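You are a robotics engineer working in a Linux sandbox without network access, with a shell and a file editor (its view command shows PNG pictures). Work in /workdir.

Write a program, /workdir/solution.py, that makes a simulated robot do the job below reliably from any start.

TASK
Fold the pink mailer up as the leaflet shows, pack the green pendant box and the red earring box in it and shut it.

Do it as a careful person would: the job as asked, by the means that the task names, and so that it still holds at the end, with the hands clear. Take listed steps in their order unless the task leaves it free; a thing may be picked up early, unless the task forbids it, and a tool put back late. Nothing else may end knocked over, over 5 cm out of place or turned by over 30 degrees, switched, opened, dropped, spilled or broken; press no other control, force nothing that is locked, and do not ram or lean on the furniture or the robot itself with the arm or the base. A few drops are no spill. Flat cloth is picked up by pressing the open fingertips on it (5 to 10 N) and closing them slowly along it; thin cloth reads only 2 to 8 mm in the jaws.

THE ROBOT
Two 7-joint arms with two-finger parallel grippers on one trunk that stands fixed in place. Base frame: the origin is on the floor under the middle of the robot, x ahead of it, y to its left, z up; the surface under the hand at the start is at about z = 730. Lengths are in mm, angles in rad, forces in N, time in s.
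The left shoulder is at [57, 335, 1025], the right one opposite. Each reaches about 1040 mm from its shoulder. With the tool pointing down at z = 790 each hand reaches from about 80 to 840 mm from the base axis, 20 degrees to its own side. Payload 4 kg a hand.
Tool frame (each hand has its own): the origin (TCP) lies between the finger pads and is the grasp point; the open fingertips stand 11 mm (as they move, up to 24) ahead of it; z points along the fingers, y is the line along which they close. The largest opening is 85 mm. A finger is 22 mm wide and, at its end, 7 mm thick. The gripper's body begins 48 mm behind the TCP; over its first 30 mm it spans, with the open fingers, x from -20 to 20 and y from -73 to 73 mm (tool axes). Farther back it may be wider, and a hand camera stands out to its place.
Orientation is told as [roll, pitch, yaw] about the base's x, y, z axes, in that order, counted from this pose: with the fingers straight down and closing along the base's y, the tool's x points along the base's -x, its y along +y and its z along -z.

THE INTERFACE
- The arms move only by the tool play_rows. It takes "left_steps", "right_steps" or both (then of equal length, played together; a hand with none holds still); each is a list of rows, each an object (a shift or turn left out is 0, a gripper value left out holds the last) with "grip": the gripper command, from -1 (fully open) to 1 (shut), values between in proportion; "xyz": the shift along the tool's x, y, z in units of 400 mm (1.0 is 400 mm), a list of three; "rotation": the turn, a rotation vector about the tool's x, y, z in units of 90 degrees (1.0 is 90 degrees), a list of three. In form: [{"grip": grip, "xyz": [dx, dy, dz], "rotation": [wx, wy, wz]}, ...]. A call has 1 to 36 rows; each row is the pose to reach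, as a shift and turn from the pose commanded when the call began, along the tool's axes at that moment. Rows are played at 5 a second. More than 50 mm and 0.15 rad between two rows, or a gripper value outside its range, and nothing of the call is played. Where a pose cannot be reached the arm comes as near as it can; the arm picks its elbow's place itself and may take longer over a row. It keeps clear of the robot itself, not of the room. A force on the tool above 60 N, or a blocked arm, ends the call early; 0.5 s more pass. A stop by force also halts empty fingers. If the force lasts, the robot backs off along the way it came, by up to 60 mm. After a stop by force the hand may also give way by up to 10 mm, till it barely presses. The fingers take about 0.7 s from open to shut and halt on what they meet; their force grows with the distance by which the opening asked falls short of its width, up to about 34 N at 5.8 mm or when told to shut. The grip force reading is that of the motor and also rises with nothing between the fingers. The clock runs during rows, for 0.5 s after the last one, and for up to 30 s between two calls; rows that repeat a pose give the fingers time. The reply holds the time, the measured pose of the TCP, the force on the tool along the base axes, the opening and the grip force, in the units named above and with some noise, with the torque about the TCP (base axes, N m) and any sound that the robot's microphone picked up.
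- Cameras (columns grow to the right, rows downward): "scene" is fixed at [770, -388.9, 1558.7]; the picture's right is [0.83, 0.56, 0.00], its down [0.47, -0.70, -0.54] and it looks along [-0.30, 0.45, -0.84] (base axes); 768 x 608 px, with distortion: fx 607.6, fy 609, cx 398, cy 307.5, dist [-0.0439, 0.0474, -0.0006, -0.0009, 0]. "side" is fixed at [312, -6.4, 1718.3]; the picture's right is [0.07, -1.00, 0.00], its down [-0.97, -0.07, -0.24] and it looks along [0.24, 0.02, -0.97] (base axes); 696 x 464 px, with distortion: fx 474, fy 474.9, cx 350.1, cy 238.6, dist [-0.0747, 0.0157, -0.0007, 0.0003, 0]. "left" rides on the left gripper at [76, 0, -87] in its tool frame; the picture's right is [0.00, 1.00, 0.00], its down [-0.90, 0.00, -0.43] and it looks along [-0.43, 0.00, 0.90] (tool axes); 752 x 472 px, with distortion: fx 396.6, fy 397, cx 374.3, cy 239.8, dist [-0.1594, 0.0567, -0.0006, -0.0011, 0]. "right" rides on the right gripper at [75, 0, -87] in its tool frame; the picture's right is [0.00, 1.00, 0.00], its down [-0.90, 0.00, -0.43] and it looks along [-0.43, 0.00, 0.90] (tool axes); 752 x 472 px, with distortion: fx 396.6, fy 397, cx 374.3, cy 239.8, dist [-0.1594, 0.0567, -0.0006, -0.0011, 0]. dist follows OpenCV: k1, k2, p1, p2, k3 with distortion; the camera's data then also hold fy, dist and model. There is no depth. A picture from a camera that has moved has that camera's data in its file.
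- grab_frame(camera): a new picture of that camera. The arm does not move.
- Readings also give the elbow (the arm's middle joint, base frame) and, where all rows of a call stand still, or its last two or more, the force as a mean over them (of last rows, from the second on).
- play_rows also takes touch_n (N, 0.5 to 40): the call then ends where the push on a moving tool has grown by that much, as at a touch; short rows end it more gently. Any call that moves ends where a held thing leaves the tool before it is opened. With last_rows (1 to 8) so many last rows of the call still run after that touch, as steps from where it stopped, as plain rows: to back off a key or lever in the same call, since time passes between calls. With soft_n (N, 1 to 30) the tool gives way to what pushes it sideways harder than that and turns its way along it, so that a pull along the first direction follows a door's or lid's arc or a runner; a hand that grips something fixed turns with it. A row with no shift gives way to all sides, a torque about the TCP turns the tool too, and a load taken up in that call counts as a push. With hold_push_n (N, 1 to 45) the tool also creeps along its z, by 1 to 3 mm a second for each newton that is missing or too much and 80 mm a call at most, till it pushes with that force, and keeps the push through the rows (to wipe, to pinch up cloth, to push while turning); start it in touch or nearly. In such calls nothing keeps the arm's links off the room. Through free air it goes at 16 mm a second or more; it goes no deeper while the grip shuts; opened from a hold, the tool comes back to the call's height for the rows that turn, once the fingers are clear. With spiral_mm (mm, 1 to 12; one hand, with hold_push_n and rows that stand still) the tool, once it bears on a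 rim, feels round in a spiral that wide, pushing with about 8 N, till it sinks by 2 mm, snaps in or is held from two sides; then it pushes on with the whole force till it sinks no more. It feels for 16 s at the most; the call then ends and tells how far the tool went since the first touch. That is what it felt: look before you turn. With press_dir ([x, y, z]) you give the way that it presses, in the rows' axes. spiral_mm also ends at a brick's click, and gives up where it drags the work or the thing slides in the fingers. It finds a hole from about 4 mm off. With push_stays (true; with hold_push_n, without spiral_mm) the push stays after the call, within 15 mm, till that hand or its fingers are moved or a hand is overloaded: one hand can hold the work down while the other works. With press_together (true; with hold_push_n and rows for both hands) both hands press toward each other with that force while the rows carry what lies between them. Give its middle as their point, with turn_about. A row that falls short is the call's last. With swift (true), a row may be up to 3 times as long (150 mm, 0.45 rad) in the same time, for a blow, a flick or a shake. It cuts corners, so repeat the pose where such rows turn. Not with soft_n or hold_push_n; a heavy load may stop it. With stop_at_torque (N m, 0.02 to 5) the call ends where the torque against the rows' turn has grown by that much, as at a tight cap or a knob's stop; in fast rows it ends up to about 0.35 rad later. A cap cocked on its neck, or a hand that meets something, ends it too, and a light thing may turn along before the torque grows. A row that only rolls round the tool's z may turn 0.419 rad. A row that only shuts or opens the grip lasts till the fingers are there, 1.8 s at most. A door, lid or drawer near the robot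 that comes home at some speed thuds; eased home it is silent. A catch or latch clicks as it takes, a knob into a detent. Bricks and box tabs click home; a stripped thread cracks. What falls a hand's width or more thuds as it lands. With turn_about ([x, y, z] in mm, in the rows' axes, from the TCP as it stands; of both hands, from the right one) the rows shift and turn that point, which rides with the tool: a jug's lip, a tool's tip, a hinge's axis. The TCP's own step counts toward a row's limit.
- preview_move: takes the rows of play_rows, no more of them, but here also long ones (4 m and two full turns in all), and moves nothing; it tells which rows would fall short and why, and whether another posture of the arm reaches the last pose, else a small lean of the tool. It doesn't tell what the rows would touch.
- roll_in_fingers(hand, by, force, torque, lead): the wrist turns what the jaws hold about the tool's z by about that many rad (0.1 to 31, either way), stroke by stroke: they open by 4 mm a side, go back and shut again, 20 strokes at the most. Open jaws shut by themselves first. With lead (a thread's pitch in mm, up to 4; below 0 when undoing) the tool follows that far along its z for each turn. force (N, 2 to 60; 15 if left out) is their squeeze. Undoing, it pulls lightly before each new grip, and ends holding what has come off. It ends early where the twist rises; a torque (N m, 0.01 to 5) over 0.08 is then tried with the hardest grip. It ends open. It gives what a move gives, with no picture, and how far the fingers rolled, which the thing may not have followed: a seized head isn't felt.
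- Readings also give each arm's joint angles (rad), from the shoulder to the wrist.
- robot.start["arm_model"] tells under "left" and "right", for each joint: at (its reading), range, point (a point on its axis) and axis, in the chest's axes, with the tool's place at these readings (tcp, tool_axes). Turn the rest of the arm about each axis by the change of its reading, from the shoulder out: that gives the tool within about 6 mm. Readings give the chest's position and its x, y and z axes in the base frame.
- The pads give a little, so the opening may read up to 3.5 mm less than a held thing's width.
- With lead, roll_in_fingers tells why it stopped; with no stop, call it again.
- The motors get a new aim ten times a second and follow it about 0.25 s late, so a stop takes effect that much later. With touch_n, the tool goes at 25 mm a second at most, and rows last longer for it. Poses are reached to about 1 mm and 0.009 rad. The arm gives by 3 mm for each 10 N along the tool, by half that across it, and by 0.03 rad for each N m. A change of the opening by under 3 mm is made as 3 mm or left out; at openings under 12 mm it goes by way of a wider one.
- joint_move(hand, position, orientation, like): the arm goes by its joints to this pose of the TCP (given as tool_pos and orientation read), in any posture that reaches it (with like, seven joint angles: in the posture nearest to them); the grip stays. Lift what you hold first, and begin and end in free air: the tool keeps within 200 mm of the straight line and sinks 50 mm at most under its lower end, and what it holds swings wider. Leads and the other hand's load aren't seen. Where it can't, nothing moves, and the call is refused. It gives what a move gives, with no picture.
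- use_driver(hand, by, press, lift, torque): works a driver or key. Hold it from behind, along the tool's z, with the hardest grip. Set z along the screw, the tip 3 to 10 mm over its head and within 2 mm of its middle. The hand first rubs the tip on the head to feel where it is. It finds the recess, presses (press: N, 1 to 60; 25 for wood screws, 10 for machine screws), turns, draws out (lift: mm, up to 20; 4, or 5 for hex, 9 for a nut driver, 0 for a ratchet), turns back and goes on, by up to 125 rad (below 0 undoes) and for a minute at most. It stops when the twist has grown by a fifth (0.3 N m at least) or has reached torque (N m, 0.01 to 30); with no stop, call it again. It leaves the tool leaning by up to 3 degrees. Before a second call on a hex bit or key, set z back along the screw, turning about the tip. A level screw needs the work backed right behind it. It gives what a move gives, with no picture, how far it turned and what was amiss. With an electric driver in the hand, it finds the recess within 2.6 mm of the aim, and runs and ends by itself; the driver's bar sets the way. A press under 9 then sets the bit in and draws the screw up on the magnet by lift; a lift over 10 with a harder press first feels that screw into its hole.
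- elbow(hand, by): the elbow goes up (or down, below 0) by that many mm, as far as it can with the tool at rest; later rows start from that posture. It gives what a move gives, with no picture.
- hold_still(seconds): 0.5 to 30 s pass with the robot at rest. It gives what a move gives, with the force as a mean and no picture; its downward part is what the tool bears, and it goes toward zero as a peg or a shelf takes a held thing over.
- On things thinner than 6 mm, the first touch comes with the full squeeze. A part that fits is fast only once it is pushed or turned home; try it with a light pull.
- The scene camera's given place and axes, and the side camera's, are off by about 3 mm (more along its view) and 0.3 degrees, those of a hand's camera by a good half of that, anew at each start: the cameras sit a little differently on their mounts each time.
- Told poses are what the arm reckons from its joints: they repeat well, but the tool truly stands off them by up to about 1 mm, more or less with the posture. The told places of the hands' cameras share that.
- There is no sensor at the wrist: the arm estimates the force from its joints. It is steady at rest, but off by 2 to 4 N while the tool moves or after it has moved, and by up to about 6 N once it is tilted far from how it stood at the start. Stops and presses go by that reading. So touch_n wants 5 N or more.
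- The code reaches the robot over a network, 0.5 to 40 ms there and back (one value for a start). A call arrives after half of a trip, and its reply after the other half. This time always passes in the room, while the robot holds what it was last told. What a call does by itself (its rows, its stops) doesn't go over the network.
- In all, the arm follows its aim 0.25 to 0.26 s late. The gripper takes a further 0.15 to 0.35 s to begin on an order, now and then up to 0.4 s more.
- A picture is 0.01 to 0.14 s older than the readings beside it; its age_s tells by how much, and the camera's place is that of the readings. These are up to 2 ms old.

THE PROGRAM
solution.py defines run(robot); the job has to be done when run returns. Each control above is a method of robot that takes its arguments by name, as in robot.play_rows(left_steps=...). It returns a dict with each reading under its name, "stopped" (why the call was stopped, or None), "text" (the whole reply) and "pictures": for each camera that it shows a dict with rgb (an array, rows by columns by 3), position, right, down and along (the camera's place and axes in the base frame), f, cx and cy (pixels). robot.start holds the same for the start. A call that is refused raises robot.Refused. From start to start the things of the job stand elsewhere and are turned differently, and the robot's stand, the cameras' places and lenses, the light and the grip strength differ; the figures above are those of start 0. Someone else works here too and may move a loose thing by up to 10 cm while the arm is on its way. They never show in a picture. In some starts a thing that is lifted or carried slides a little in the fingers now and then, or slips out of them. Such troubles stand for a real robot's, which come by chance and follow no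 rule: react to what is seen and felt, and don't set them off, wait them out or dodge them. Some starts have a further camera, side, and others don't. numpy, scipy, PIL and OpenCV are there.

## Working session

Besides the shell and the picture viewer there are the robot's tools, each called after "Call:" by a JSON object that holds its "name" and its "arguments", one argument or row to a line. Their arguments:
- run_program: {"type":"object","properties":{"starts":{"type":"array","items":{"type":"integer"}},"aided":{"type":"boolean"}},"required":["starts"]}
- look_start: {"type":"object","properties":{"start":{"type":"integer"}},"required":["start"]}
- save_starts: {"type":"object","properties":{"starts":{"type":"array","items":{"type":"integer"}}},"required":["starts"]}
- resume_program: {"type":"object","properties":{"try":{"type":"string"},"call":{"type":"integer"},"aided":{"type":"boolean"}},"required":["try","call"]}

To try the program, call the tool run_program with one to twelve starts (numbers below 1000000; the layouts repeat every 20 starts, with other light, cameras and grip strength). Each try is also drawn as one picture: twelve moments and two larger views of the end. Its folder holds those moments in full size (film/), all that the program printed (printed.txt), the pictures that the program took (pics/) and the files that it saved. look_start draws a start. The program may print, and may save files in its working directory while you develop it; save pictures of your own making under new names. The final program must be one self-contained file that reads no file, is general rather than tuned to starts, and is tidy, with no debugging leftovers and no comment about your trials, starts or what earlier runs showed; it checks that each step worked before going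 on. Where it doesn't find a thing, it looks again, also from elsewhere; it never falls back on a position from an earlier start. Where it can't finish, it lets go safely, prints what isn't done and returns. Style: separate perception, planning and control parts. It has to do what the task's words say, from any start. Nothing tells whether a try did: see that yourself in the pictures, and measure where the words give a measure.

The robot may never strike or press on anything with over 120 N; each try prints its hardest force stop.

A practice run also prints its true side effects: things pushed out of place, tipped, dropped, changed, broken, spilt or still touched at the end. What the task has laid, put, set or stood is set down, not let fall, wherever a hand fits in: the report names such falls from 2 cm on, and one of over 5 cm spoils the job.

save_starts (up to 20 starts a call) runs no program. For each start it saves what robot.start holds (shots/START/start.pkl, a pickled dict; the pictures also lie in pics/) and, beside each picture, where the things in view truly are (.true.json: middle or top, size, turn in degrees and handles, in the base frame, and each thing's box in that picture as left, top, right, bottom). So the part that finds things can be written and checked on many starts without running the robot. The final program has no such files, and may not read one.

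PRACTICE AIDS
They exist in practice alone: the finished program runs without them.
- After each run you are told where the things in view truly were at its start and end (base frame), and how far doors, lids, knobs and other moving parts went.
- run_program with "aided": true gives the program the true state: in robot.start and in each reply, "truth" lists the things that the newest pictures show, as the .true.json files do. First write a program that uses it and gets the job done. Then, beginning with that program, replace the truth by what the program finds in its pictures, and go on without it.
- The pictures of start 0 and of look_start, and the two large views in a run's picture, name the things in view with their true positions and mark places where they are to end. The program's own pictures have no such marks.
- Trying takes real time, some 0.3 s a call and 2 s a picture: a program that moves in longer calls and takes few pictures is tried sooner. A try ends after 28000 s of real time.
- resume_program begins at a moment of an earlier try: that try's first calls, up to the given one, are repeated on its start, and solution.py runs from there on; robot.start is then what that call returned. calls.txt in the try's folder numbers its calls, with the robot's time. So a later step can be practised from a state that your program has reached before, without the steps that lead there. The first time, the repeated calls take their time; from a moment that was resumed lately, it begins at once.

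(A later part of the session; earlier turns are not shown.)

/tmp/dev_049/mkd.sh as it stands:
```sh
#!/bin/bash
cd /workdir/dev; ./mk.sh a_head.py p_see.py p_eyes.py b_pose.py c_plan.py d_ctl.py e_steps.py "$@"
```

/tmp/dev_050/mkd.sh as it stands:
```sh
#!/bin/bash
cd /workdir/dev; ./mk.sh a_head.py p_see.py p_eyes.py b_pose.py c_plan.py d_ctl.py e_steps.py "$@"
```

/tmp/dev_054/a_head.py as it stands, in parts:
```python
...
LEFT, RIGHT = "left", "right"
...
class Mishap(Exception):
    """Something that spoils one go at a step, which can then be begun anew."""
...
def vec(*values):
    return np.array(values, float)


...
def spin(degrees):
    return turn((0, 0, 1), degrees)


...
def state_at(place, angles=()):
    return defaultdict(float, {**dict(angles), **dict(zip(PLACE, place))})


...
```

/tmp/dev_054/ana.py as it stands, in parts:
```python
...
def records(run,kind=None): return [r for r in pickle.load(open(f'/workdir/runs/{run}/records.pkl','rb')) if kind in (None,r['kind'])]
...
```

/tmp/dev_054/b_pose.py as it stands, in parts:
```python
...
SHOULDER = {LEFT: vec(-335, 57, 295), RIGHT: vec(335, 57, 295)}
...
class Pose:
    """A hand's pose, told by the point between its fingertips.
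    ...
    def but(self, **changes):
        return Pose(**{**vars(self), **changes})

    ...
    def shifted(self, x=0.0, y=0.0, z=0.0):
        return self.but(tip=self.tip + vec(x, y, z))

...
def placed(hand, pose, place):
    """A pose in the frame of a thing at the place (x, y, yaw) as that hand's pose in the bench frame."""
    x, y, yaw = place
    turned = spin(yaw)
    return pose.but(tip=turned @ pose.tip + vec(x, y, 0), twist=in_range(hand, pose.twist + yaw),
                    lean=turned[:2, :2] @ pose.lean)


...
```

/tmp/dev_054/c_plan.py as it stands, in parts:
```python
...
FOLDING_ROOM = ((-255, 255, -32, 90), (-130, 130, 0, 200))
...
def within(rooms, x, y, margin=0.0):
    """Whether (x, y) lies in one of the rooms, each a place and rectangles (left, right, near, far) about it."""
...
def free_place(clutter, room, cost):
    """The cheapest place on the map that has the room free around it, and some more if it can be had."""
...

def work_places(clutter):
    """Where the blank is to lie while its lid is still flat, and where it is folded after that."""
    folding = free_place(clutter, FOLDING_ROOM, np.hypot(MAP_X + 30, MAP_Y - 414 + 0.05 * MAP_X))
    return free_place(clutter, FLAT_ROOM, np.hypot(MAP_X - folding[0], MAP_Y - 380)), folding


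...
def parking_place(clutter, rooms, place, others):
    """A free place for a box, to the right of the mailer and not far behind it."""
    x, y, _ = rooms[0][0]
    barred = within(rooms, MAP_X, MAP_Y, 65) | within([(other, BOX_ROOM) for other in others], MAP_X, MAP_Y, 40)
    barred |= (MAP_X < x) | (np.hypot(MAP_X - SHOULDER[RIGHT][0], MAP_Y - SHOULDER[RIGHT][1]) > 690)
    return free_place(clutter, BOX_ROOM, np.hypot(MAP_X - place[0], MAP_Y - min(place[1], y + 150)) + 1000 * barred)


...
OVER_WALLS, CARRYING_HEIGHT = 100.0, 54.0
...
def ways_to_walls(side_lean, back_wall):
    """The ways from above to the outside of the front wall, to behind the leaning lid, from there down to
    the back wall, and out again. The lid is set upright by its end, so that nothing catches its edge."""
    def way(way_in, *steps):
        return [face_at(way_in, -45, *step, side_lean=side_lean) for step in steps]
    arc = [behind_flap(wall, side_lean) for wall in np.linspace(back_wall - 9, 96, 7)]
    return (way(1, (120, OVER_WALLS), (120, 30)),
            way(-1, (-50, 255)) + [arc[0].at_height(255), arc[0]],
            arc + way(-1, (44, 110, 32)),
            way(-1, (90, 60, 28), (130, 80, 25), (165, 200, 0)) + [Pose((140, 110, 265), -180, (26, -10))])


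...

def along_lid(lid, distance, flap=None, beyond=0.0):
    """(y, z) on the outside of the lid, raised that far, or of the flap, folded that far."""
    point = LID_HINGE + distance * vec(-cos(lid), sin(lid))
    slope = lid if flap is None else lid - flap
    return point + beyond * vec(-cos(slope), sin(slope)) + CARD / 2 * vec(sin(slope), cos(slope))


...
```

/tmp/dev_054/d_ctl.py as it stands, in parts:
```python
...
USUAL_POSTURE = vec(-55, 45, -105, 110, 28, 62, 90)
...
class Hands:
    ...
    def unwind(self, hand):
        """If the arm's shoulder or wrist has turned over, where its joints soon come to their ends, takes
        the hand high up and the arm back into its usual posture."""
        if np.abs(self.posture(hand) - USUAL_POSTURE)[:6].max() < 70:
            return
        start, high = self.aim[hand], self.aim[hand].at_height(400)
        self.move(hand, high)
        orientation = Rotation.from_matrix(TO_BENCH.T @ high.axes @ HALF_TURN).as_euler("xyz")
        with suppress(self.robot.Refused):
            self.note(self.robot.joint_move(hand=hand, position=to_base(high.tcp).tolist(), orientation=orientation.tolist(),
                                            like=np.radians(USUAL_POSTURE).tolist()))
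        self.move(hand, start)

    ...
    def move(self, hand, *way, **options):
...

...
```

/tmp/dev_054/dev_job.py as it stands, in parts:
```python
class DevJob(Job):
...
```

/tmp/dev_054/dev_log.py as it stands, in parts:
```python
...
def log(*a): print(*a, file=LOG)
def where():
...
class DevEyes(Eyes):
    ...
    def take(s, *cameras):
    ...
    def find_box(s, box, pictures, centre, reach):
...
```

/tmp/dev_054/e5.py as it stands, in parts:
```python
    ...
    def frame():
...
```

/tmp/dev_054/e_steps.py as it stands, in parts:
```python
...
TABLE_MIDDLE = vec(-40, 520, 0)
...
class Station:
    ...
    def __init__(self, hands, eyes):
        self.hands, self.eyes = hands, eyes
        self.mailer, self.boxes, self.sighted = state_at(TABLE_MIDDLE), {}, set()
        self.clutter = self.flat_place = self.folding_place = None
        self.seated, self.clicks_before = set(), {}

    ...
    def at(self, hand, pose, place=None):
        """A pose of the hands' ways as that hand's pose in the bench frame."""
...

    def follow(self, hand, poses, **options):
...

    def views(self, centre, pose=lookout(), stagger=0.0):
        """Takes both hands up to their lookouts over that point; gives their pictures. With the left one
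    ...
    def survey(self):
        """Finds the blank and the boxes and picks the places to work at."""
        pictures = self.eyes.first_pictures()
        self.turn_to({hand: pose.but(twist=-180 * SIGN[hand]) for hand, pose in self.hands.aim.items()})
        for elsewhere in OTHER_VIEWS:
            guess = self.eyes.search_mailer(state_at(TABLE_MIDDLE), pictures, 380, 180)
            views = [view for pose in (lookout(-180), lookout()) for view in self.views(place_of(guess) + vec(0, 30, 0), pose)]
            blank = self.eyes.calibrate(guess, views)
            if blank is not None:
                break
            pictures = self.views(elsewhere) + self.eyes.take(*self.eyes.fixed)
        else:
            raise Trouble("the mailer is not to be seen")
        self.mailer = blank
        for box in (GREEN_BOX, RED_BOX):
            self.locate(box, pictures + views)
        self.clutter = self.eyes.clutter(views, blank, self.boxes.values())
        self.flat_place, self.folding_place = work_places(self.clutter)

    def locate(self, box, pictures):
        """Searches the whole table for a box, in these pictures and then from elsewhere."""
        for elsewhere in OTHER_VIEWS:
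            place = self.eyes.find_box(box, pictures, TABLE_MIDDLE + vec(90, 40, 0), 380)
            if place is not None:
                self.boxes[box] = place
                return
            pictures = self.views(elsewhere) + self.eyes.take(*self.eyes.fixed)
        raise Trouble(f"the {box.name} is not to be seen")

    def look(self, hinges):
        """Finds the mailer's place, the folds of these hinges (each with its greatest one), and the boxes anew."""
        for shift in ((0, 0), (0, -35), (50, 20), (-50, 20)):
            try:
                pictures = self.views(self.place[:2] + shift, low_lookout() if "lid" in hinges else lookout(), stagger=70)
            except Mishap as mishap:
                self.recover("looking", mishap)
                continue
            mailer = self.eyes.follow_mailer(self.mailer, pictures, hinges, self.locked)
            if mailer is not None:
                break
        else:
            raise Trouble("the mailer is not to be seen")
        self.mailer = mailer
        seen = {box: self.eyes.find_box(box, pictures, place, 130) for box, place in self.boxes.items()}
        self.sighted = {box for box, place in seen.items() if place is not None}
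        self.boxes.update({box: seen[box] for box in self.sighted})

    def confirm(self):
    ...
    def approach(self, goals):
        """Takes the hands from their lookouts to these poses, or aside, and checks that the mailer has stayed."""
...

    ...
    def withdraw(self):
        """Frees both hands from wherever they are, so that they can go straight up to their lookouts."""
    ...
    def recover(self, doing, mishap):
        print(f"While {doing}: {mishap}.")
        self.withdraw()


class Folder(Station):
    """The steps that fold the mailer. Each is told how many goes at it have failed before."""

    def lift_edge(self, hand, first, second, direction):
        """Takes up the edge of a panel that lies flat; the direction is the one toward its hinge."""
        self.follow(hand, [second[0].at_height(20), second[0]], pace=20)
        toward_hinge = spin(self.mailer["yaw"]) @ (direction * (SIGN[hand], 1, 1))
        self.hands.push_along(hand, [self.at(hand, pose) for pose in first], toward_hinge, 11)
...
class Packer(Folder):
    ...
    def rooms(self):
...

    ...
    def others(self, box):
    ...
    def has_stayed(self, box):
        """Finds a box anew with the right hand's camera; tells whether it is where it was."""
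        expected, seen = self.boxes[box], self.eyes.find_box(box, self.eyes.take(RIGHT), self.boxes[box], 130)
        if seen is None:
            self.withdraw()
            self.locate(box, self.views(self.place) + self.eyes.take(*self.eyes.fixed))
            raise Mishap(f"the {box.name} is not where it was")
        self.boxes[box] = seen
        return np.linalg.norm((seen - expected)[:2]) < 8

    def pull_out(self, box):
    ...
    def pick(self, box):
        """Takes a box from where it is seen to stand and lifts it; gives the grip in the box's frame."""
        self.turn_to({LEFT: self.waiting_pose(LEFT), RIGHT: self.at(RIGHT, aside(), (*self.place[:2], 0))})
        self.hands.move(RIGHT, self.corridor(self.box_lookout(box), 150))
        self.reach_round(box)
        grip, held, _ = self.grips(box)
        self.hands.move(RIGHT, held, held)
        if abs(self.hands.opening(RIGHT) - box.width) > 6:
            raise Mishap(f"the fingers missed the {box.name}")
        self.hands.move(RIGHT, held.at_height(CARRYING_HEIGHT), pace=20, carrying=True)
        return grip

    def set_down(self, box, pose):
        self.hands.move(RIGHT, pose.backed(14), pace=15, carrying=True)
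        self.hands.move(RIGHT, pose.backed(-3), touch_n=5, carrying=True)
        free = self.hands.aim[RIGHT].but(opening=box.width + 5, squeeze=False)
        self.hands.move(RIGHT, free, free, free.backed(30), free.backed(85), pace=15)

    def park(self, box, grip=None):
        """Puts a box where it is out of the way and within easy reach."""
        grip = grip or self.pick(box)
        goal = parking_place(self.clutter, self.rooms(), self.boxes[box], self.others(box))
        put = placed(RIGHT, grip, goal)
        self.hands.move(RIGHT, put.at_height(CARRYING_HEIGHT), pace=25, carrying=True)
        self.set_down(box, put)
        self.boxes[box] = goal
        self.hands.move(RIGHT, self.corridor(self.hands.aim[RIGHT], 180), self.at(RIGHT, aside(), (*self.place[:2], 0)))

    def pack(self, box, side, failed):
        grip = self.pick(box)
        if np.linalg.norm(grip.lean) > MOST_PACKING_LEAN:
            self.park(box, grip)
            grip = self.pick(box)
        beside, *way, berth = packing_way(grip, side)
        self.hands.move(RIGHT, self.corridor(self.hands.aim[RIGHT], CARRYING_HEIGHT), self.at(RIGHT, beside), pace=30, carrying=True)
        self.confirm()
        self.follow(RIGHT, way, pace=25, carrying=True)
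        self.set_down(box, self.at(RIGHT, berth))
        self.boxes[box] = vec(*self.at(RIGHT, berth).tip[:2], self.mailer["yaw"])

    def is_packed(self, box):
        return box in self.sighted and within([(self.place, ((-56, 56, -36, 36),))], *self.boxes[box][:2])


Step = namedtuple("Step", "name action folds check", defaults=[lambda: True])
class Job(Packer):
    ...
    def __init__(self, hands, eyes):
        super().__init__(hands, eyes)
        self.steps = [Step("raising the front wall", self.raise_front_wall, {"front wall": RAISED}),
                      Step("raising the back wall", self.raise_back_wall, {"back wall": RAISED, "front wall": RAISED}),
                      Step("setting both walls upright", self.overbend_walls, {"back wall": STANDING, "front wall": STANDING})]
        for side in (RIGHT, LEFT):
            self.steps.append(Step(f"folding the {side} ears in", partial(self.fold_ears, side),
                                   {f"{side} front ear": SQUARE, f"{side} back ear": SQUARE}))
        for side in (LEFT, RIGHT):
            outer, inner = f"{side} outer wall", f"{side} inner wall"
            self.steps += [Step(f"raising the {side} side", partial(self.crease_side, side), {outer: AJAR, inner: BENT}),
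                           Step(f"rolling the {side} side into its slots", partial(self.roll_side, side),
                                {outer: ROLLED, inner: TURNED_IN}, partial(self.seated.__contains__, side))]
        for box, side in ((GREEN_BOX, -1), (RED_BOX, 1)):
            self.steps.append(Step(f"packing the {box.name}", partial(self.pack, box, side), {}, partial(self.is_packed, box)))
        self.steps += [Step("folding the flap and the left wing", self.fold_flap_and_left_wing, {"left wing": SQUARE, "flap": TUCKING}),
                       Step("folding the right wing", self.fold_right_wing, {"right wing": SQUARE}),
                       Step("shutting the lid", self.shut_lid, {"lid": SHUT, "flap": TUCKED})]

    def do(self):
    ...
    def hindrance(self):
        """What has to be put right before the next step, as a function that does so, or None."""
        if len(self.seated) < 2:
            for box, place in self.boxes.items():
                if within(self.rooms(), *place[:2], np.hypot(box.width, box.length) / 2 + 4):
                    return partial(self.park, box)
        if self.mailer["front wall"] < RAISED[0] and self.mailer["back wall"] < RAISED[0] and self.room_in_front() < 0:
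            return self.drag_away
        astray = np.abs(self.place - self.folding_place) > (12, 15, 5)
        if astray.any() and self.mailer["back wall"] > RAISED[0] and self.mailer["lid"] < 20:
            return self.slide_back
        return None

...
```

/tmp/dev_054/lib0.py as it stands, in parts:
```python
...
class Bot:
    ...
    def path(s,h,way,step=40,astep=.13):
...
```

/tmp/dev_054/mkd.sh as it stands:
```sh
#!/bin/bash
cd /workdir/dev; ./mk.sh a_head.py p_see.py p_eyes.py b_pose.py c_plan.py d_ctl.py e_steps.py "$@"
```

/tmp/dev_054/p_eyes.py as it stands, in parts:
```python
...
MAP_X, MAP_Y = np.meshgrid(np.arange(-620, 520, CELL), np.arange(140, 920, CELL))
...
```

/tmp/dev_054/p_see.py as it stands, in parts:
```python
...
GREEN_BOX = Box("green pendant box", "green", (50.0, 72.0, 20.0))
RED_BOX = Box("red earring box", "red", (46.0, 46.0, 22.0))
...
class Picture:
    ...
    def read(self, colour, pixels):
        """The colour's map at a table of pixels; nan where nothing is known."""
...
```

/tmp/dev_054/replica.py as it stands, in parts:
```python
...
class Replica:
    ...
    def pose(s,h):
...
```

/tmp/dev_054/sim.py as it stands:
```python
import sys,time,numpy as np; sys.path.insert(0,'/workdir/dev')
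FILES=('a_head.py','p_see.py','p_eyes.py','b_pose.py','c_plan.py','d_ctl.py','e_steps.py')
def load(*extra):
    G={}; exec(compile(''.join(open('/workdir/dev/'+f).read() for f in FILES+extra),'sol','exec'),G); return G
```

```bash
cd /workdir/dev; cat p_see.py
```

```text
# ---------------------------------------------------------------- perception: the shapes of the things

CARD = 2.6


class Shape:
    """A thing of flat panels, each given as name: (parent, point on its hinge, hinge axis, outline) in the
    plane in which they all lie when unfolded. The first panel lies level at the given height."""

    def __init__(self, panels, colour, thickness=0.0, height=0.0, spacing=6.0):
        self.panels, self.colour, self.thickness, self.height = panels, colour, thickness, height
        outlines = [np.array(panel[3], float) for panel in panels.values()]
        self.corner = np.floor(np.vstack(outlines).min(axis=0)) - 4
        columns, rows = (np.vstack(outlines).max(axis=0) + 5 - self.corner).astype(int) * 2
        self.chart = np.full((rows, columns), -1, np.int16)
        for index, outline in enumerate(outlines):
            cv2.fillPoly(self.chart, [np.round((outline - self.corner) * 2).astype(np.int32)], index)
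        rim = []
        for index, outline in enumerate(outlines):
            sense = np.sign(cv2.contourArea(outline.astype(np.float32), oriented=True))
            for start, end in zip(outline, np.roll(outline, -1, axis=0)):
                count, (x, y) = int(np.linalg.norm(end - start) / spacing + 0.4), sense * unit(end - start)
                rim += [(*start + (end - start) * (step + 0.5) / count, 0, y, -x, 0, index) for step in range(count)]
        rim = np.array(rim)
        self.rim, self.outward, self.owner = rim[:, :3], rim[:, 3:6], rim[:, 6].astype(int)
        self.cut = self.panel_at(self.rim + 1.2 * self.outward) < 0

    def panel_at(self, points):
        """The number of the panel under each point of the unfolded plane, or -1."""
        cell = np.clip(np.round((points[..., :2] - self.corner) * 2), 0, np.array(self.chart.shape[::-1]) - 1).astype(int)
        return self.chart[cell[..., 1], cell[..., 0]]

    def frames(self, state):
        """The rotations and shifts that take each panel's middle plane to where it is."""
        frames = {}
        for name, (parent, point, axis, _) in self.panels.items():
            if parent is None:
                frames[name] = spin(state["yaw"]), vec(state["x"], state["y"], self.height + self.thickness / 2)
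            else:
                (axes, shift), fold, point = frames[parent], turn((*axis, 0), state[name]), vec(*point, 0)
                frames[name] = axes @ fold, axes @ (point - fold @ point) + shift
        return tuple(np.array(part) for part in zip(*frames.values()))

    def skin(self, state, spacing):
        """Points spread evenly over all panels."""
        rows, columns = np.mgrid[spacing:self.chart.shape[0]:2 * spacing, spacing:self.chart.shape[1]:2 * spacing]
        owner = self.chart[rows, columns]
        flat = np.dstack([columns / 2 + self.corner[0], rows / 2 + self.corner[1], 0 * rows])[owner >= 0]
        return carried(self.frames(state), owner[owner >= 0], flat)

    def crossings(self, frames, eye, points):
        """For each panel and point, at what share of the way from the eye to the point the line of sight
        meets that panel; inf where it passes it by."""
        axes, shifts = frames
        start = np.einsum("pi,pij->pj", eye - shifts, axes)[:, None]
        way = (points - eye) @ axes
        share = -start[..., 2] / np.where(np.abs(way[..., 2]) < 1e-6, 1e-6, way[..., 2])
        met = self.panel_at(start + share[..., None] * way) == np.arange(len(axes))[:, None]
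        return np.where(met & (share > 0), share, np.inf)

    def outline(self, frames, eye):
        """The rim points at which the thing's colour ends, as seen from the eye: their panels, where they
        lie on the unfolded face that is turned to the eye, and which way the colour ends in the room."""
        axes = frames[0][self.owner]
        sight = unit(carried(frames, self.owner, self.rim) - eye)
        facing = -np.sum(sight * axes[:, :, 2], axis=1)
        flat = self.rim + np.sign(facing)[:, None] * vec(0, 0, self.thickness / 2)
        points, outward = carried(frames, self.owner, flat), np.einsum("nij,nj->ni", axes, self.outward)
        across = unit(np.cross(np.cross(axes[:, :, 2], outward), sight))
        across *= np.sign(np.sum(across * outward, axis=1))[:, None]
        others = np.arange(len(frames[0]))[:, None] != self.owner
        inside, outside = (np.where(others, self.crossings(frames, eye, points + step * across), np.inf).min(axis=0)
                           for step in (-3, 3.5))
        cut_shows = self.cut & (np.sum(outward * sight, axis=1) < -0.55) & (outside > 1.01)
        usable = (inside > 0.995) & (np.abs(facing) > 0.17) & (np.isinf(outside) | cut_shows)
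        return self.owner[usable], flat[usable], across[usable]


def carried(frames, owner, flat):
    return np.einsum("nij,nj->ni", frames[0][owner], flat) + frames[1][owner]


def mailer_shape():
    def whole(half):
        return half + [(-x, y) for x, y in reversed(half) if x]

    panels = {
        "floor": (None, None, None, whole([(83, -54), (83, 54)])),
        "front wall": ("floor", (0, -54), (-1, 0), whole([(0, -108), (7, -111), (10, -118), (80, -118), (80, -54)])),
        "back wall": ("floor", (0, 54), (1, 0), whole([(80, 54), (80, 119)])),
        "lid": ("back wall", (0, 119), (1, 0), whole([(71.5, 119), (71.5, 223.6)])),
        "flap": ("lid", (0, 223.6), (1, 0), whole([(66.5, 223.6), (66.5, 261), (64, 271), (57, 278), (47, 280.5)]))}
    right_half = {
        "front ear": ("front wall", [(80, -57), (80, -116), (105, -115), (128, -101), (128, -61), (124, -57)]),
        "back ear": ("back wall", [(80, 57), (124, 57), (128, 61), (128, 102), (105, 116), (80, 117)]),
        "outer wall": ("floor", [(83, -55), (148.2, -55), (148.2, 55), (83, 55)]),
        "strip": ("outer wall", [(148.2, -51), (155, -51), (155, 51), (148.2, 51)]),
        "inner wall": ("strip", [(155, -51), (218.5, -48), (218.5, 48), (155, 51)]),
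        "wing": ("lid", [(71.5, 121.5), (84, 123), (95, 128), (105, 136), (115, 147), (126.5, 165), (126.5, 196), (71.5, 217)])}
    for side, sign in SIGN.items():
        for name, (parent, outline) in right_half.items():
            outline = [(sign * x, y) for x, y in outline]
            panels[f"{side} {name}"] = (parent if parent in panels else f"{side} {parent}", outline[0], (0, -sign), outline)
    return Shape(panels, "pink", CARD)


class Box(Shape):
    """A shut box: its top, with four sides folded down from it. Its colour ends a little short of its edges."""

    def __init__(self, name, colour, size):
        self.name, self.width, self.length, height = name, *size[:2], size[2] - 1
        corners = [vec(self.width - 2, self.length - 2) * corner / 2 for corner in ((-1, -1), (1, -1), (1, 1), (-1, 1))]
        panels = {"top": (None, None, None, corners)}
        for index, (start, end) in enumerate(zip(corners, corners[1:] + corners[:1])):
            down = unit(start + end) * height
            panels[f"side {index}"] = ("top", start, unit(end - start), [start, end, end + down, start + down])
        super().__init__(panels, colour, height=height, spacing=4.0)
        self.cut[:] = False

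    def state(self, place):
        return state_at(place, {name: 90.0 for name in self.panels})

    def probes(self):
        """Points of the foot and the top, which show its colour, and around it, which do not, with their weights."""
        rim, outward, up = self.rim[self.owner == 0], self.outward[self.owner == 0], vec(0, 0, self.height)
        points = np.vstack([rim * 0.9, rim * 0.9 + up, rim * 0.45 + up, rim + 16 * outward + up])
        return points, np.repeat([0.25, 0.4, 0.35, -1.0], len(rim)) / len(rim)


MAILER = mailer_shape()
GREEN_BOX = Box("green pendant box", "green", (50.0, 72.0, 20.0))
RED_BOX = Box("red earring box", "red", (46.0, 46.0, 22.0))


# ---------------------------------------------------------------- perception: pictures and fits

def ramp(values, low, high):
    return np.clip((values - low) / (high - low), 0, 1)


class Picture:
    """A camera's picture as maps of how well each pixel shows each colour, and the way from room to pixel."""

    def __init__(self, camera, data):
        self.camera, self.eye = camera, from_base(data["position"])
        self.axes = TO_BENCH @ np.column_stack([data["right"], data["down"], data["along"]])
        self.focal, self.centre = vec(data["f"], data.get("fy", data["f"])), vec(data["cx"], data["cy"])
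        self.distortion = data.get("dist", [0.0] * 5)
        red, green, blue = np.moveaxis(cv2.GaussianBlur(data["rgb"].astype(np.float32), (0, 0), 0.7), -1, 0)
        total = red + green + blue + 30
        magenta, warm = (red + blue - 2 * green) / total, (red - blue) / total
        brightness = total / np.percentile(total[::4, ::4], 80)
        black = (brightness < 0.3) & (np.abs(magenta) < 0.07) & (np.abs(warm) < 0.12)
        fingers = ndimage.maximum_filter(ndimage.minimum_filter(black, 7), 13)
        self.maps = {name: np.where(fingers, np.nan, values).astype(np.float32) for name, values in (
            ("pink", ramp(magenta, 0.0, 0.11) * ramp(warm, -0.02, 0.04)),
            ("red", ramp(magenta, 0.16, 0.23) * ramp(warm, 0.1, 0.18)),
            ("green", ramp(-magenta, 0.05, 0.17) * ramp(warm, -0.14, -0.1)))}
        coloured = (np.abs(magenta + 0.02) > 0.075) | (np.abs(warm - 0.04) > 0.16)
        self.maps["not table"] = (coloured | (brightness < np.interp(warm, (0.08, 0.14), (0.33, 0.7)))).astype(np.float32)

    def pixels(self, points, offsets):
        """Where points show, given the cameras' offsets from their told places (shift and small turn)."""
        offset = offsets[self.camera]
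        local = (points - self.eye) @ self.axes
        local = local + offset[:3] + np.cross(np.radians(offset[3:]), local)
        depth = np.maximum(local[..., 2], 1e-3)
        x, y = local[..., 0] / depth, local[..., 1] / depth
        k1, k2, p1, p2, k3 = self.distortion
        square = np.minimum(x * x + y * y, 2.0)
        bend = 1 + square * (k1 + square * (k2 + square * k3))
        return np.stack([x * bend + 2 * p1 * x * y + p2 * (square + 2 * x * x),
                         y * bend + 2 * p2 * x * y + p1 * (square + 2 * y * y)], axis=-1) * self.focal + self.centre

    def read(self, colour, pixels):
        """The colour's map at a table of pixels; nan where nothing is known."""
        pixels = np.clip(pixels, -9, 9999).astype(np.float32)
        return cv2.remap(self.maps[colour], pixels[..., 0], pixels[..., 1], cv2.INTER_LINEAR, borderValue=np.nan)


class Edges:
    """Where a shape's colour ends in a picture, within so many pixels of where its state says it should."""

    def __init__(self, shape, frames, picture, offsets, within):
        self.picture = picture
        owner, flat, across = shape.outline(frames, picture.eye)
        points = carried(frames, owner, flat)
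        pixels = picture.pixels(points, offsets)
        normals = unit(picture.pixels(points + across, offsets) - pixels)
        steps = np.arange(-within - 3, within + 4)
        lines = pixels[:, None] + steps[:, None] * normals[:, None]
        values = picture.read(shape.colour, lines) if len(lines) else np.zeros((0, len(steps)))
        known = np.isfinite(values[:, within:within + 7]).all(axis=1)
        drops = np.nan_to_num(values[:, :-4] + values[:, 1:-3] - values[:, 3:-1] - values[:, 4:]) / 2
        best = 1 + np.argmax((drops * np.exp(-(steps[2:-2] / (within + 1)) ** 2))[:, 1:-1], axis=1)
        before, peak, after = (np.take_along_axis(drops, best[:, None] + step, axis=1)[:, 0] for step in (-1, 0, 1))
        shift = steps[2:-2][best] + np.clip((after - before) / np.maximum(4 * peak - 2 * (before + after), 1e-3), -1, 1)
        self.owner, self.flat, self.normals = owner[known], flat[known], normals[known]
        self.found, self.strength = (pixels + shift[:, None] * normals)[known], ramp(peak, 0.12, 0.4)[known]

    def misses(self, frames, offsets):
        pixels = self.picture.pixels(carried(frames, self.owner, self.flat), offsets)
        return np.sum((pixels - self.found) * self.normals, axis=1)


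class Fit:
    """Brings a shape's state into line with pictures."""

    def __init__(self, shape, state, pictures, offsets):
        self.shape, self.state, self.pictures, self.offsets = shape, state.copy(), pictures, offsets.copy()

    def edges(self, within):
        frames = self.shape.frames(self.state)
        return [Edges(self.shape, frames, picture, self.offsets, within) for picture in self.pictures]

    def strengths(self, within=2):
        """How clearly each point of the outline is seen within so many pixels of where it should be."""
        return np.concatenate([edges.strength for edges in self.edges(within)])

    def support(self, within=2):
        strengths = self.strengths(within)
        return strengths.sum() / (len(strengths) + 2)

    def search(self, points, weights, centre, reach, yaws, cell):
        """Takes the place near the centre at which the weighted points show the colour best; gives how well."""
        count, margin = int(reach / cell), int(np.linalg.norm(points[:, :2], axis=1).max() / cell) + 2
        steps, size = np.arange(-count - margin, count + margin + 1) * cell, 2 * count + 1
        x, y = np.meshgrid(centre[0] + steps, centre[1] + steps)
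        levels, layers = np.round(points[:, 2] / 21) * 21, {}
        for level in set(levels):
            grid = np.dstack([x, y, np.full_like(x, level)])
            seen = np.array([picture.read(self.shape.colour, picture.pixels(grid, self.offsets)) for picture in self.pictures])
            mean = (np.nansum(seen, axis=0) + 0.03) / (np.isfinite(seen).sum(axis=0) + 0.1)
            layers[level] = ndimage.grey_closing(mean.astype(np.float32), int(16 / cell))
        best = -np.inf
        for yaw in yaws:
            cells = np.round((points @ spin(yaw).T)[:, :2] / cell).astype(int) + margin
            score = sum(np.float32(weight) * layers[level][row:row + size, column:column + size]
                        for (column, row), level, weight in zip(cells, levels, weights))
            if score.max() > best:
                row, column = np.unravel_index(score.argmax(), score.shape)
                best = score.max()
                self.state.update(x=x[0, column + margin], y=y[row + margin, 0], yaw=float(yaw))
        return best

    def scan(self, hinge, angles):
        """Takes the fold of a hinge at which most of the outline is seen; in doubt, the nearest one."""
        def score(angle):
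            self.state[hinge] = angle
            return np.sum(self.strengths(3) - 0.45) - 0.02 * abs(angle - expected)

        expected = self.state[hinge]
        self.state[hinge] = float(max(angles, key=score))

    def refine(self, freedom=(), cameras=(), widths=(12, 7, 4, 3)):
        """Shifts the place, the hinges that are given some freedom and these cameras' offsets till the
        outline lies on the edges."""
        names = {"x": 15, "y": 15, "yaw": 8, **dict(freedom)}
        spread = np.concatenate([list(names.values()), *[[1.0, 1.0, 1.3, 0.1, 0.1, 0.1]] * len(cameras)])
        first = np.concatenate([[self.state[name] for name in names], *[self.offsets[camera] for camera in cameras]])

        def misses(shares, found):
            values = first + shares * spread
            self.state.update(zip(names, values))
            self.offsets.update(zip(cameras, values[len(names):].reshape(-1, 6)))
            frames = self.shape.frames(self.state)
            return np.concatenate([edges.misses(frames, self.offsets) for edges in found])

        shares = np.zeros(len(spread))
        for within in widths:
            found = self.edges(within)
            strength = np.concatenate([edges.strength for edges in found])
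            miss = misses(shares, found)
            slopes = np.column_stack([(misses(shares + step, found) - miss) / 0.01 for step in 0.01 * np.eye(len(shares))])
            change = np.zeros(len(shares))
            for scale in (within / 2, within / 3, within / 3):
                weights = strength / (1 + ((miss + slopes @ change) / scale) ** 2) ** 2 / 8
                change = -np.linalg.solve(slopes.T * weights @ slopes + np.eye(len(shares)), slopes.T @ (weights * miss) + shares)
            shares = shares + change
            misses(shares, found)
        return self
```

```bash
cd /workdir/dev; python3 - <<'E'
import re
def sub(f,a,b):
    s=open(f).read(); assert s.count(a)==1,(f,a,s.count(a)); open(f,'w').write(s.replace(a,b))
sub('d_ctl.py','''        """If the arm's shoulder or wrist has turned over, where its joints soon come to their ends, takes
        the hand high up and the arm back into its usual posture."""
        if np.abs(self.posture(hand) - USUAL_POSTURE)[:6].max() < 70:
            return
''','''        """If the arm's shoulder or wrist has turned over or is about to, so that its joints may come to their
        ends, takes the hand high up and the arm back into its usual posture."""
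        posture = self.posture(hand)
        if posture[1] > 15 and np.abs(posture - USUAL_POSTURE)[:6].max() < 70:
            return
''')
sub('c_plan.py','''way(1, (120, OVER_WALLS), (120, 30)),''','''way(1, (120, OVER_WALLS, -10), (120, 30, -10)),''')
sub('b_pose.py','''    folding = free_place(clutter, FOLDING_ROOM, np.hypot(MAP_X + 30, MAP_Y - 414 + 0.05 * MAP_X))
''','''    cramped = np.maximum(385 - np.hypot(MAP_X - SHOULDER[LEFT][0], MAP_Y - SHOULDER[LEFT][1]), 0)
    folding = free_place(clutter, FOLDING_ROOM, np.hypot(MAP_X + 30, MAP_Y - 414 + 0.05 * MAP_X) + 3 * cramped)
''') if 'work_places' in open('b_pose.py').read() else sub('c_plan.py','''    folding = free_place(clutter, FOLDING_ROOM, np.hypot(MAP_X + 30, MAP_Y - 414 + 0.05 * MAP_X))
''','''    cramped = np.maximum(385 - np.hypot(MAP_X - SHOULDER[LEFT][0], MAP_Y - SHOULDER[LEFT][1]), 0)
    folding = free_place(clutter, FOLDING_ROOM, np.hypot(MAP_X + 30, MAP_Y - 414 + 0.05 * MAP_X) + 3 * cramped)
''')
sub('c_plan.py','''def along_lid(lid,''','''def nudging_way(x, y):
    """The way of shut fingers that push a box from (x, y) on the mailer's floor to the nearer side."""
    side, start = np.copysign(1, x), abs(x) - 46
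    return [Pose((side * along, y, z), 0, (13 * side, -5))
            for along, z in ((start, OVER_WALLS), (start, 12), (2, 12), (-6, 12), (-6, OVER_WALLS))]


def along_lid(lid,''')
sub('e_steps.py','''        self.mailer, self.boxes, self.sighted = state_at(TABLE_MIDDLE), {}, set()
''','''        self.mailer, self.boxes, self.sighted, self.carried = state_at(TABLE_MIDDLE), {}, set(), None
''')
sub('e_steps.py','''            place = self.eyes.find_box(box, pictures, TABLE_MIDDLE + vec(90, 40, 0), 380)
            if place is not None:
                self.boxes[box] = place
                return
''','''            if self.sight(box, pictures, TABLE_MIDDLE + vec(90, 40, 0), 380):
                return
''')
sub('e_steps.py','''    def locate(self, box, pictures):''','''    def sight(self, box, pictures, centre, reach=130):
        """Notes the box's place if the pictures show it near the centre; tells whether they do."""
        place = self.eyes.find_box(box, pictures, centre, reach)
        if place is not None:
            self.boxes[box] = place
            self.sighted.add(box)
        return place is not None

    def locate(self, box, pictures):''')
sub('e_steps.py','''        seen = {box: self.eyes.find_box(box, pictures, place, 130) for box, place in self.boxes.items()}
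        self.sighted = {box for box, place in seen.items() if place is not None}
        self.boxes.update({box: seen[box] for box in self.sighted})
''','''        for box, place in self.boxes.items():
            self.sight(box, pictures, place)
''')
sub('e_steps.py','''        print(f"While {doing}: {mishap}.")
        self.withdraw()
''','''        print(f"While {doing}: {mishap}.")
        if self.carried:
            self.let_go()
        self.withdraw()

    def let_go(self):
        """The carried box is to be looked for where the right hand is."""
        self.boxes[self.carried] = vec(*self.hands.aim[RIGHT].tip[:2], self.hands.aim[RIGHT].twist)
        self.sighted.discard(self.carried)
        self.carried = None
''')
sub('e_steps.py','''        expected, seen = self.boxes[box], self.eyes.find_box(box, self.eyes.take(RIGHT), self.boxes[box], 130)
        if seen is None:
            self.withdraw()
            self.locate(box, self.views(self.place) + self.eyes.take(*self.eyes.fixed))
            raise Mishap(f"the {box.name} is not where it was")
        self.boxes[box] = seen
        return np.linalg.norm((seen - expected)[:2]) < 8
''','''        expected = self.boxes[box]
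        if not self.sight(box, self.eyes.take(RIGHT), expected):
            self.withdraw()
            self.locate(box, self.views(self.place) + self.eyes.take(*self.eyes.fixed))
            raise Mishap(f"the {box.name} is not where it was")
        if self.is_packed(box):
            raise Mishap(f"the {box.name} lies in the mailer already")
        return np.linalg.norm((self.boxes[box] - expected)[:2]) < 8
''')
sub('e_steps.py','''            raise Mishap(f"the fingers missed the {box.name}")
''','''            raise Mishap(f"the fingers missed the {box.name}")
        self.carried = box
''')
sub('e_steps.py','''        free = self.hands.aim[RIGHT].but(opening=box.width + 5, squeeze=False)
''','''        self.let_go()
        free = self.hands.aim[RIGHT].but(opening=box.width + 5, squeeze=False)
''')
sub('e_steps.py','''        goal = parking_place(self.clutter, self.rooms(), self.boxes[box], self.others(box))
        put = placed(RIGHT, grip, goal)
''','''        put = placed(RIGHT, grip, parking_place(self.clutter, self.rooms(), self.boxes[box], self.others(box)))
''')
sub('e_steps.py','''        self.set_down(box, put)
        self.boxes[box] = goal
''','''        self.set_down(box, put)
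''')
sub('e_steps.py','''    def pack(self, box, side, failed):
        grip = self.pick(box)
''','''    def pack(self, box, failed):
        """Puts a box on the side of the mailer's floor that is free."""
        side = 1 if any(x < 0 for x, _ in self.load()) else -1
        grip = self.pick(box)
''')
sub('e_steps.py','''        self.boxes[box] = vec(*self.at(RIGHT, berth).tip[:2], self.mailer["yaw"])

    def is_packed(self, box):
        return box in self.sighted and within([(self.place, ((-56, 56, -36, 36),))], *self.boxes[box][:2])
''','''
    def make_room(self):
        """Pushes a box that has come to lie in the middle of the floor to a side."""
        way = nudging_way(*self.load()[0])
        self.approach({RIGHT: way[0].shifted(x=150, y=-20, z=20)})
        self.follow(RIGHT, way, pace=12)

    def is_packed(self, box):
        return len(self.seated) == 2 and box in self.sighted and within([(self.place, ((-56, 56, -36, 36),))], *self.boxes[box][:2])

    def load(self):
        """Where the packed boxes lie, as (x, y) in the mailer's frame."""
        return [(spin(-self.mailer["yaw"]) @ (place - self.place))[:2] for box, place in self.boxes.items() if self.is_packed(box)]
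''')
sub('e_steps.py','''        for box, side in ((GREEN_BOX, -1), (RED_BOX, 1)):
            self.steps.append(Step(f"packing the {box.name}", partial(self.pack, box, side), {}, partial(self.is_packed, box)))
''','''        for box in (GREEN_BOX, RED_BOX):
            self.steps.append(Step(f"packing the {box.name}", partial(self.pack, box), {}, partial(self.is_packed, box)))
''')
sub('e_steps.py','''        astray = np.abs''','''        if len(self.load()) == 1 and abs(self.load()[0][0]) < 24:
            return self.make_room
        astray = np.abs''')
E
grep -n "def carried\|carried" p_see.py | head -3; grep -h "@g.*z1[0-9]" ../runs/054_start*/log.txt | grep -c . ; for r in ../runs/054_start*; do awk '/===== packing the red/{f=1} f' $r/log.txt | grep -o "@[gp][-0-9,]*" | head -2 | tr '\n' ' '; echo; done | head -12; python3 - <<'E'
import sys; sys.path.insert(0,'/workdir/dev')
import pickle,glob,numpy as np
from sim import *
G=load(); globals().update(G)
for r in sorted(glob.glob('/workdir/runs/054_start*')):
    c,A,B,off=pickle.load(open(r+'/survey.pkl','rb')); print(r[-2:],B[:2],work_places(c)[1][:2],end=' | ')
    R=pickle.load(open(r+'/records.pkl','rb'))
    for x in R:
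        if 'flap' in x['where'] and x['kind']=='moved':
            T=x['truth']; P=vec(T['x'],T['y'],T['yaw']); print([np.round(spin(-P[2])@(b-P))[:2] for b in x['boxes'].values()]); break
E
```

```text
50:        return carried(self.frames(state), owner[owner >= 0], flat)
66:        sight = unit(carried(frames, self.owner, self.rim) - eye)
69:        points, outward = carried(frames, self.owner, flat), np.einsum("nij,nj->ni", axes, self.outward)
117
@g-208,426,0 @p-172,424,0 
@g-152,436,0 @p-116,435,1 
@g-97,402,-1 @p-62,400,2 
@g-72,439,0 @p-38,440,0 
@p-110,382,2 @g-144,382,2 
@g-241,385,-1 @g-241,383,0 
@g-266,415,3 @p-230,428,0 
@p-127,412,0 @g-163,415,-1 
@p-123,415,0 @g-153,415,1 
@g-100,430,2 @p-63,429,2 
@p-67,403,1 @g-102,406,1 
@g-141,399,2 @p-105,399,2 
25 [-170.  422.] [-170.  422.] | [array([-35.,   5.]), array([34.,  5.])]
29 [-116.  440.] [-116.  440.] | [array([-35.,   3.]), array([33.,  4.])]
40 [-62. 410.] [-62. 410.] | [array([-34.,   2.]), array([35.,  2.])]
42 [-38. 440.] [-38. 440.] | [array([-33.,   1.]), array([34.,  1.])]
47 [-110.  398.] [-110.  398.] | [array([-34.,   1.]), array([32.,  2.])]
48 [-206.  386.] [-212.  422.] | [array([-34.,   1.]), array([34.,  1.])]
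52 [-230.  428.] [-230.  428.] | [array([-35.,   3.]), array([34.,  2.])]
54 [-128.  422.] [-128.  422.] | [array([-36.,   3.]), array([32.,  2.])]
55 [-122.  422.] [-122.  422.] | [array([-30.,   1.]), array([36.,  0.])]
56 [-62. 440.] [-62. 440.] | [array([-35.,   3.]), array([33.,  2.])]
57 [-68. 416.] [-68. 416.] | [array([-35.,   3.]), array([34.,  2.])]
58 [-110.  404.] [-110.  404.] | [array([-36.,   4.]), array([31.,  5.])]
```

```bash
cd /workdir/dev; sed -i 's/self\.carried/self.held/g' e_steps.py; cat > x3.py <<'E'


import os
def slot():
    for i in range(99):
        try: os.mkdir(f'/tmp/slots/{i}'); return i
        except FileExistsError: pass
DROP = {0: -10, 2: 3, 4: 18, 6: 38, 8: 62, 10: 88}.get(slot())
_set_down = DevJob.set_down
def set_down(s, box, pose):
    global DROP
    if DROP is not None and box is GREEN_BOX and 'pack' in where() and np.hypot(*(pose.tip - s.place)[:2]) < 60:
        p = s.hands.aim[RIGHT]; p = p.shifted(x=DROP + 16.5, z=8); log('FORCED DROP', DROP); print('forced drop', DROP); DROP = None
        s.hands.move(RIGHT, p, pace=25); s.hands.move(RIGHT, p.but(opening=60, squeeze=False), p.but(opening=60, squeeze=False), p, p)
        raise Mishap('dropped on purpose')
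    _set_down(s, box, pose)
DevJob.set_down = set_down
E
grep -n "def set_down" -A8 e_steps.py; grep -n "def pack" -A14 e_steps.py
```

```text
479:    def set_down(self, box, pose):
480-        self.hands.move(RIGHT, pose.backed(14), pace=15, carrying=True)
481-        self.hands.move(RIGHT, pose.backed(-3), touch_n=5, carrying=True)
482-        self.let_go()
483-        free = self.hands.aim[RIGHT].but(opening=box.width + 5, squeeze=False)
484-        self.hands.move(RIGHT, free, free, free.backed(30), free.backed(85), pace=15)
485-
486-    def park(self, box, grip=None):
487-        """Puts a box where it is out of the way and within easy reach."""
494:    def pack(self, box, failed):
495-        """Puts a box on the side of the mailer's floor that is free."""
496-        side = 1 if any(x < 0 for x, _ in self.load()) else -1
497-        grip = self.pick(box)
498-        if np.linalg.norm(grip.lean) > MOST_PACKING_LEAN:
499-            self.park(box, grip)
500-            grip = self.pick(box)
501-        beside, *way, berth = packing_way(grip, side)
502-        self.hands.move(RIGHT, self.corridor(self.hands.aim[RIGHT], CARRYING_HEIGHT), self.at(RIGHT, beside), pace=30, carrying=True)
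503-        self.confirm()
504-        self.follow(RIGHT, way, pace=25, carrying=True)
505-        self.set_down(box, self.at(RIGHT, berth))
506-
507-    def make_room(self):
508-        """Pushes a box that has come to lie in the middle of the floor to a side."""
```

```bash
cd /workdir/dev; rm -rf /tmp/slots; mkdir /tmp/slots; ./mkd.sh dev_log.py x3.py; python3 -c "import ast;ast.parse(open('/workdir/solution.py').read())"; rm -rf /tmp/dev_055; mkdir /tmp/dev_055; cp *.py /tmp/dev_055
```

```text
ok
```

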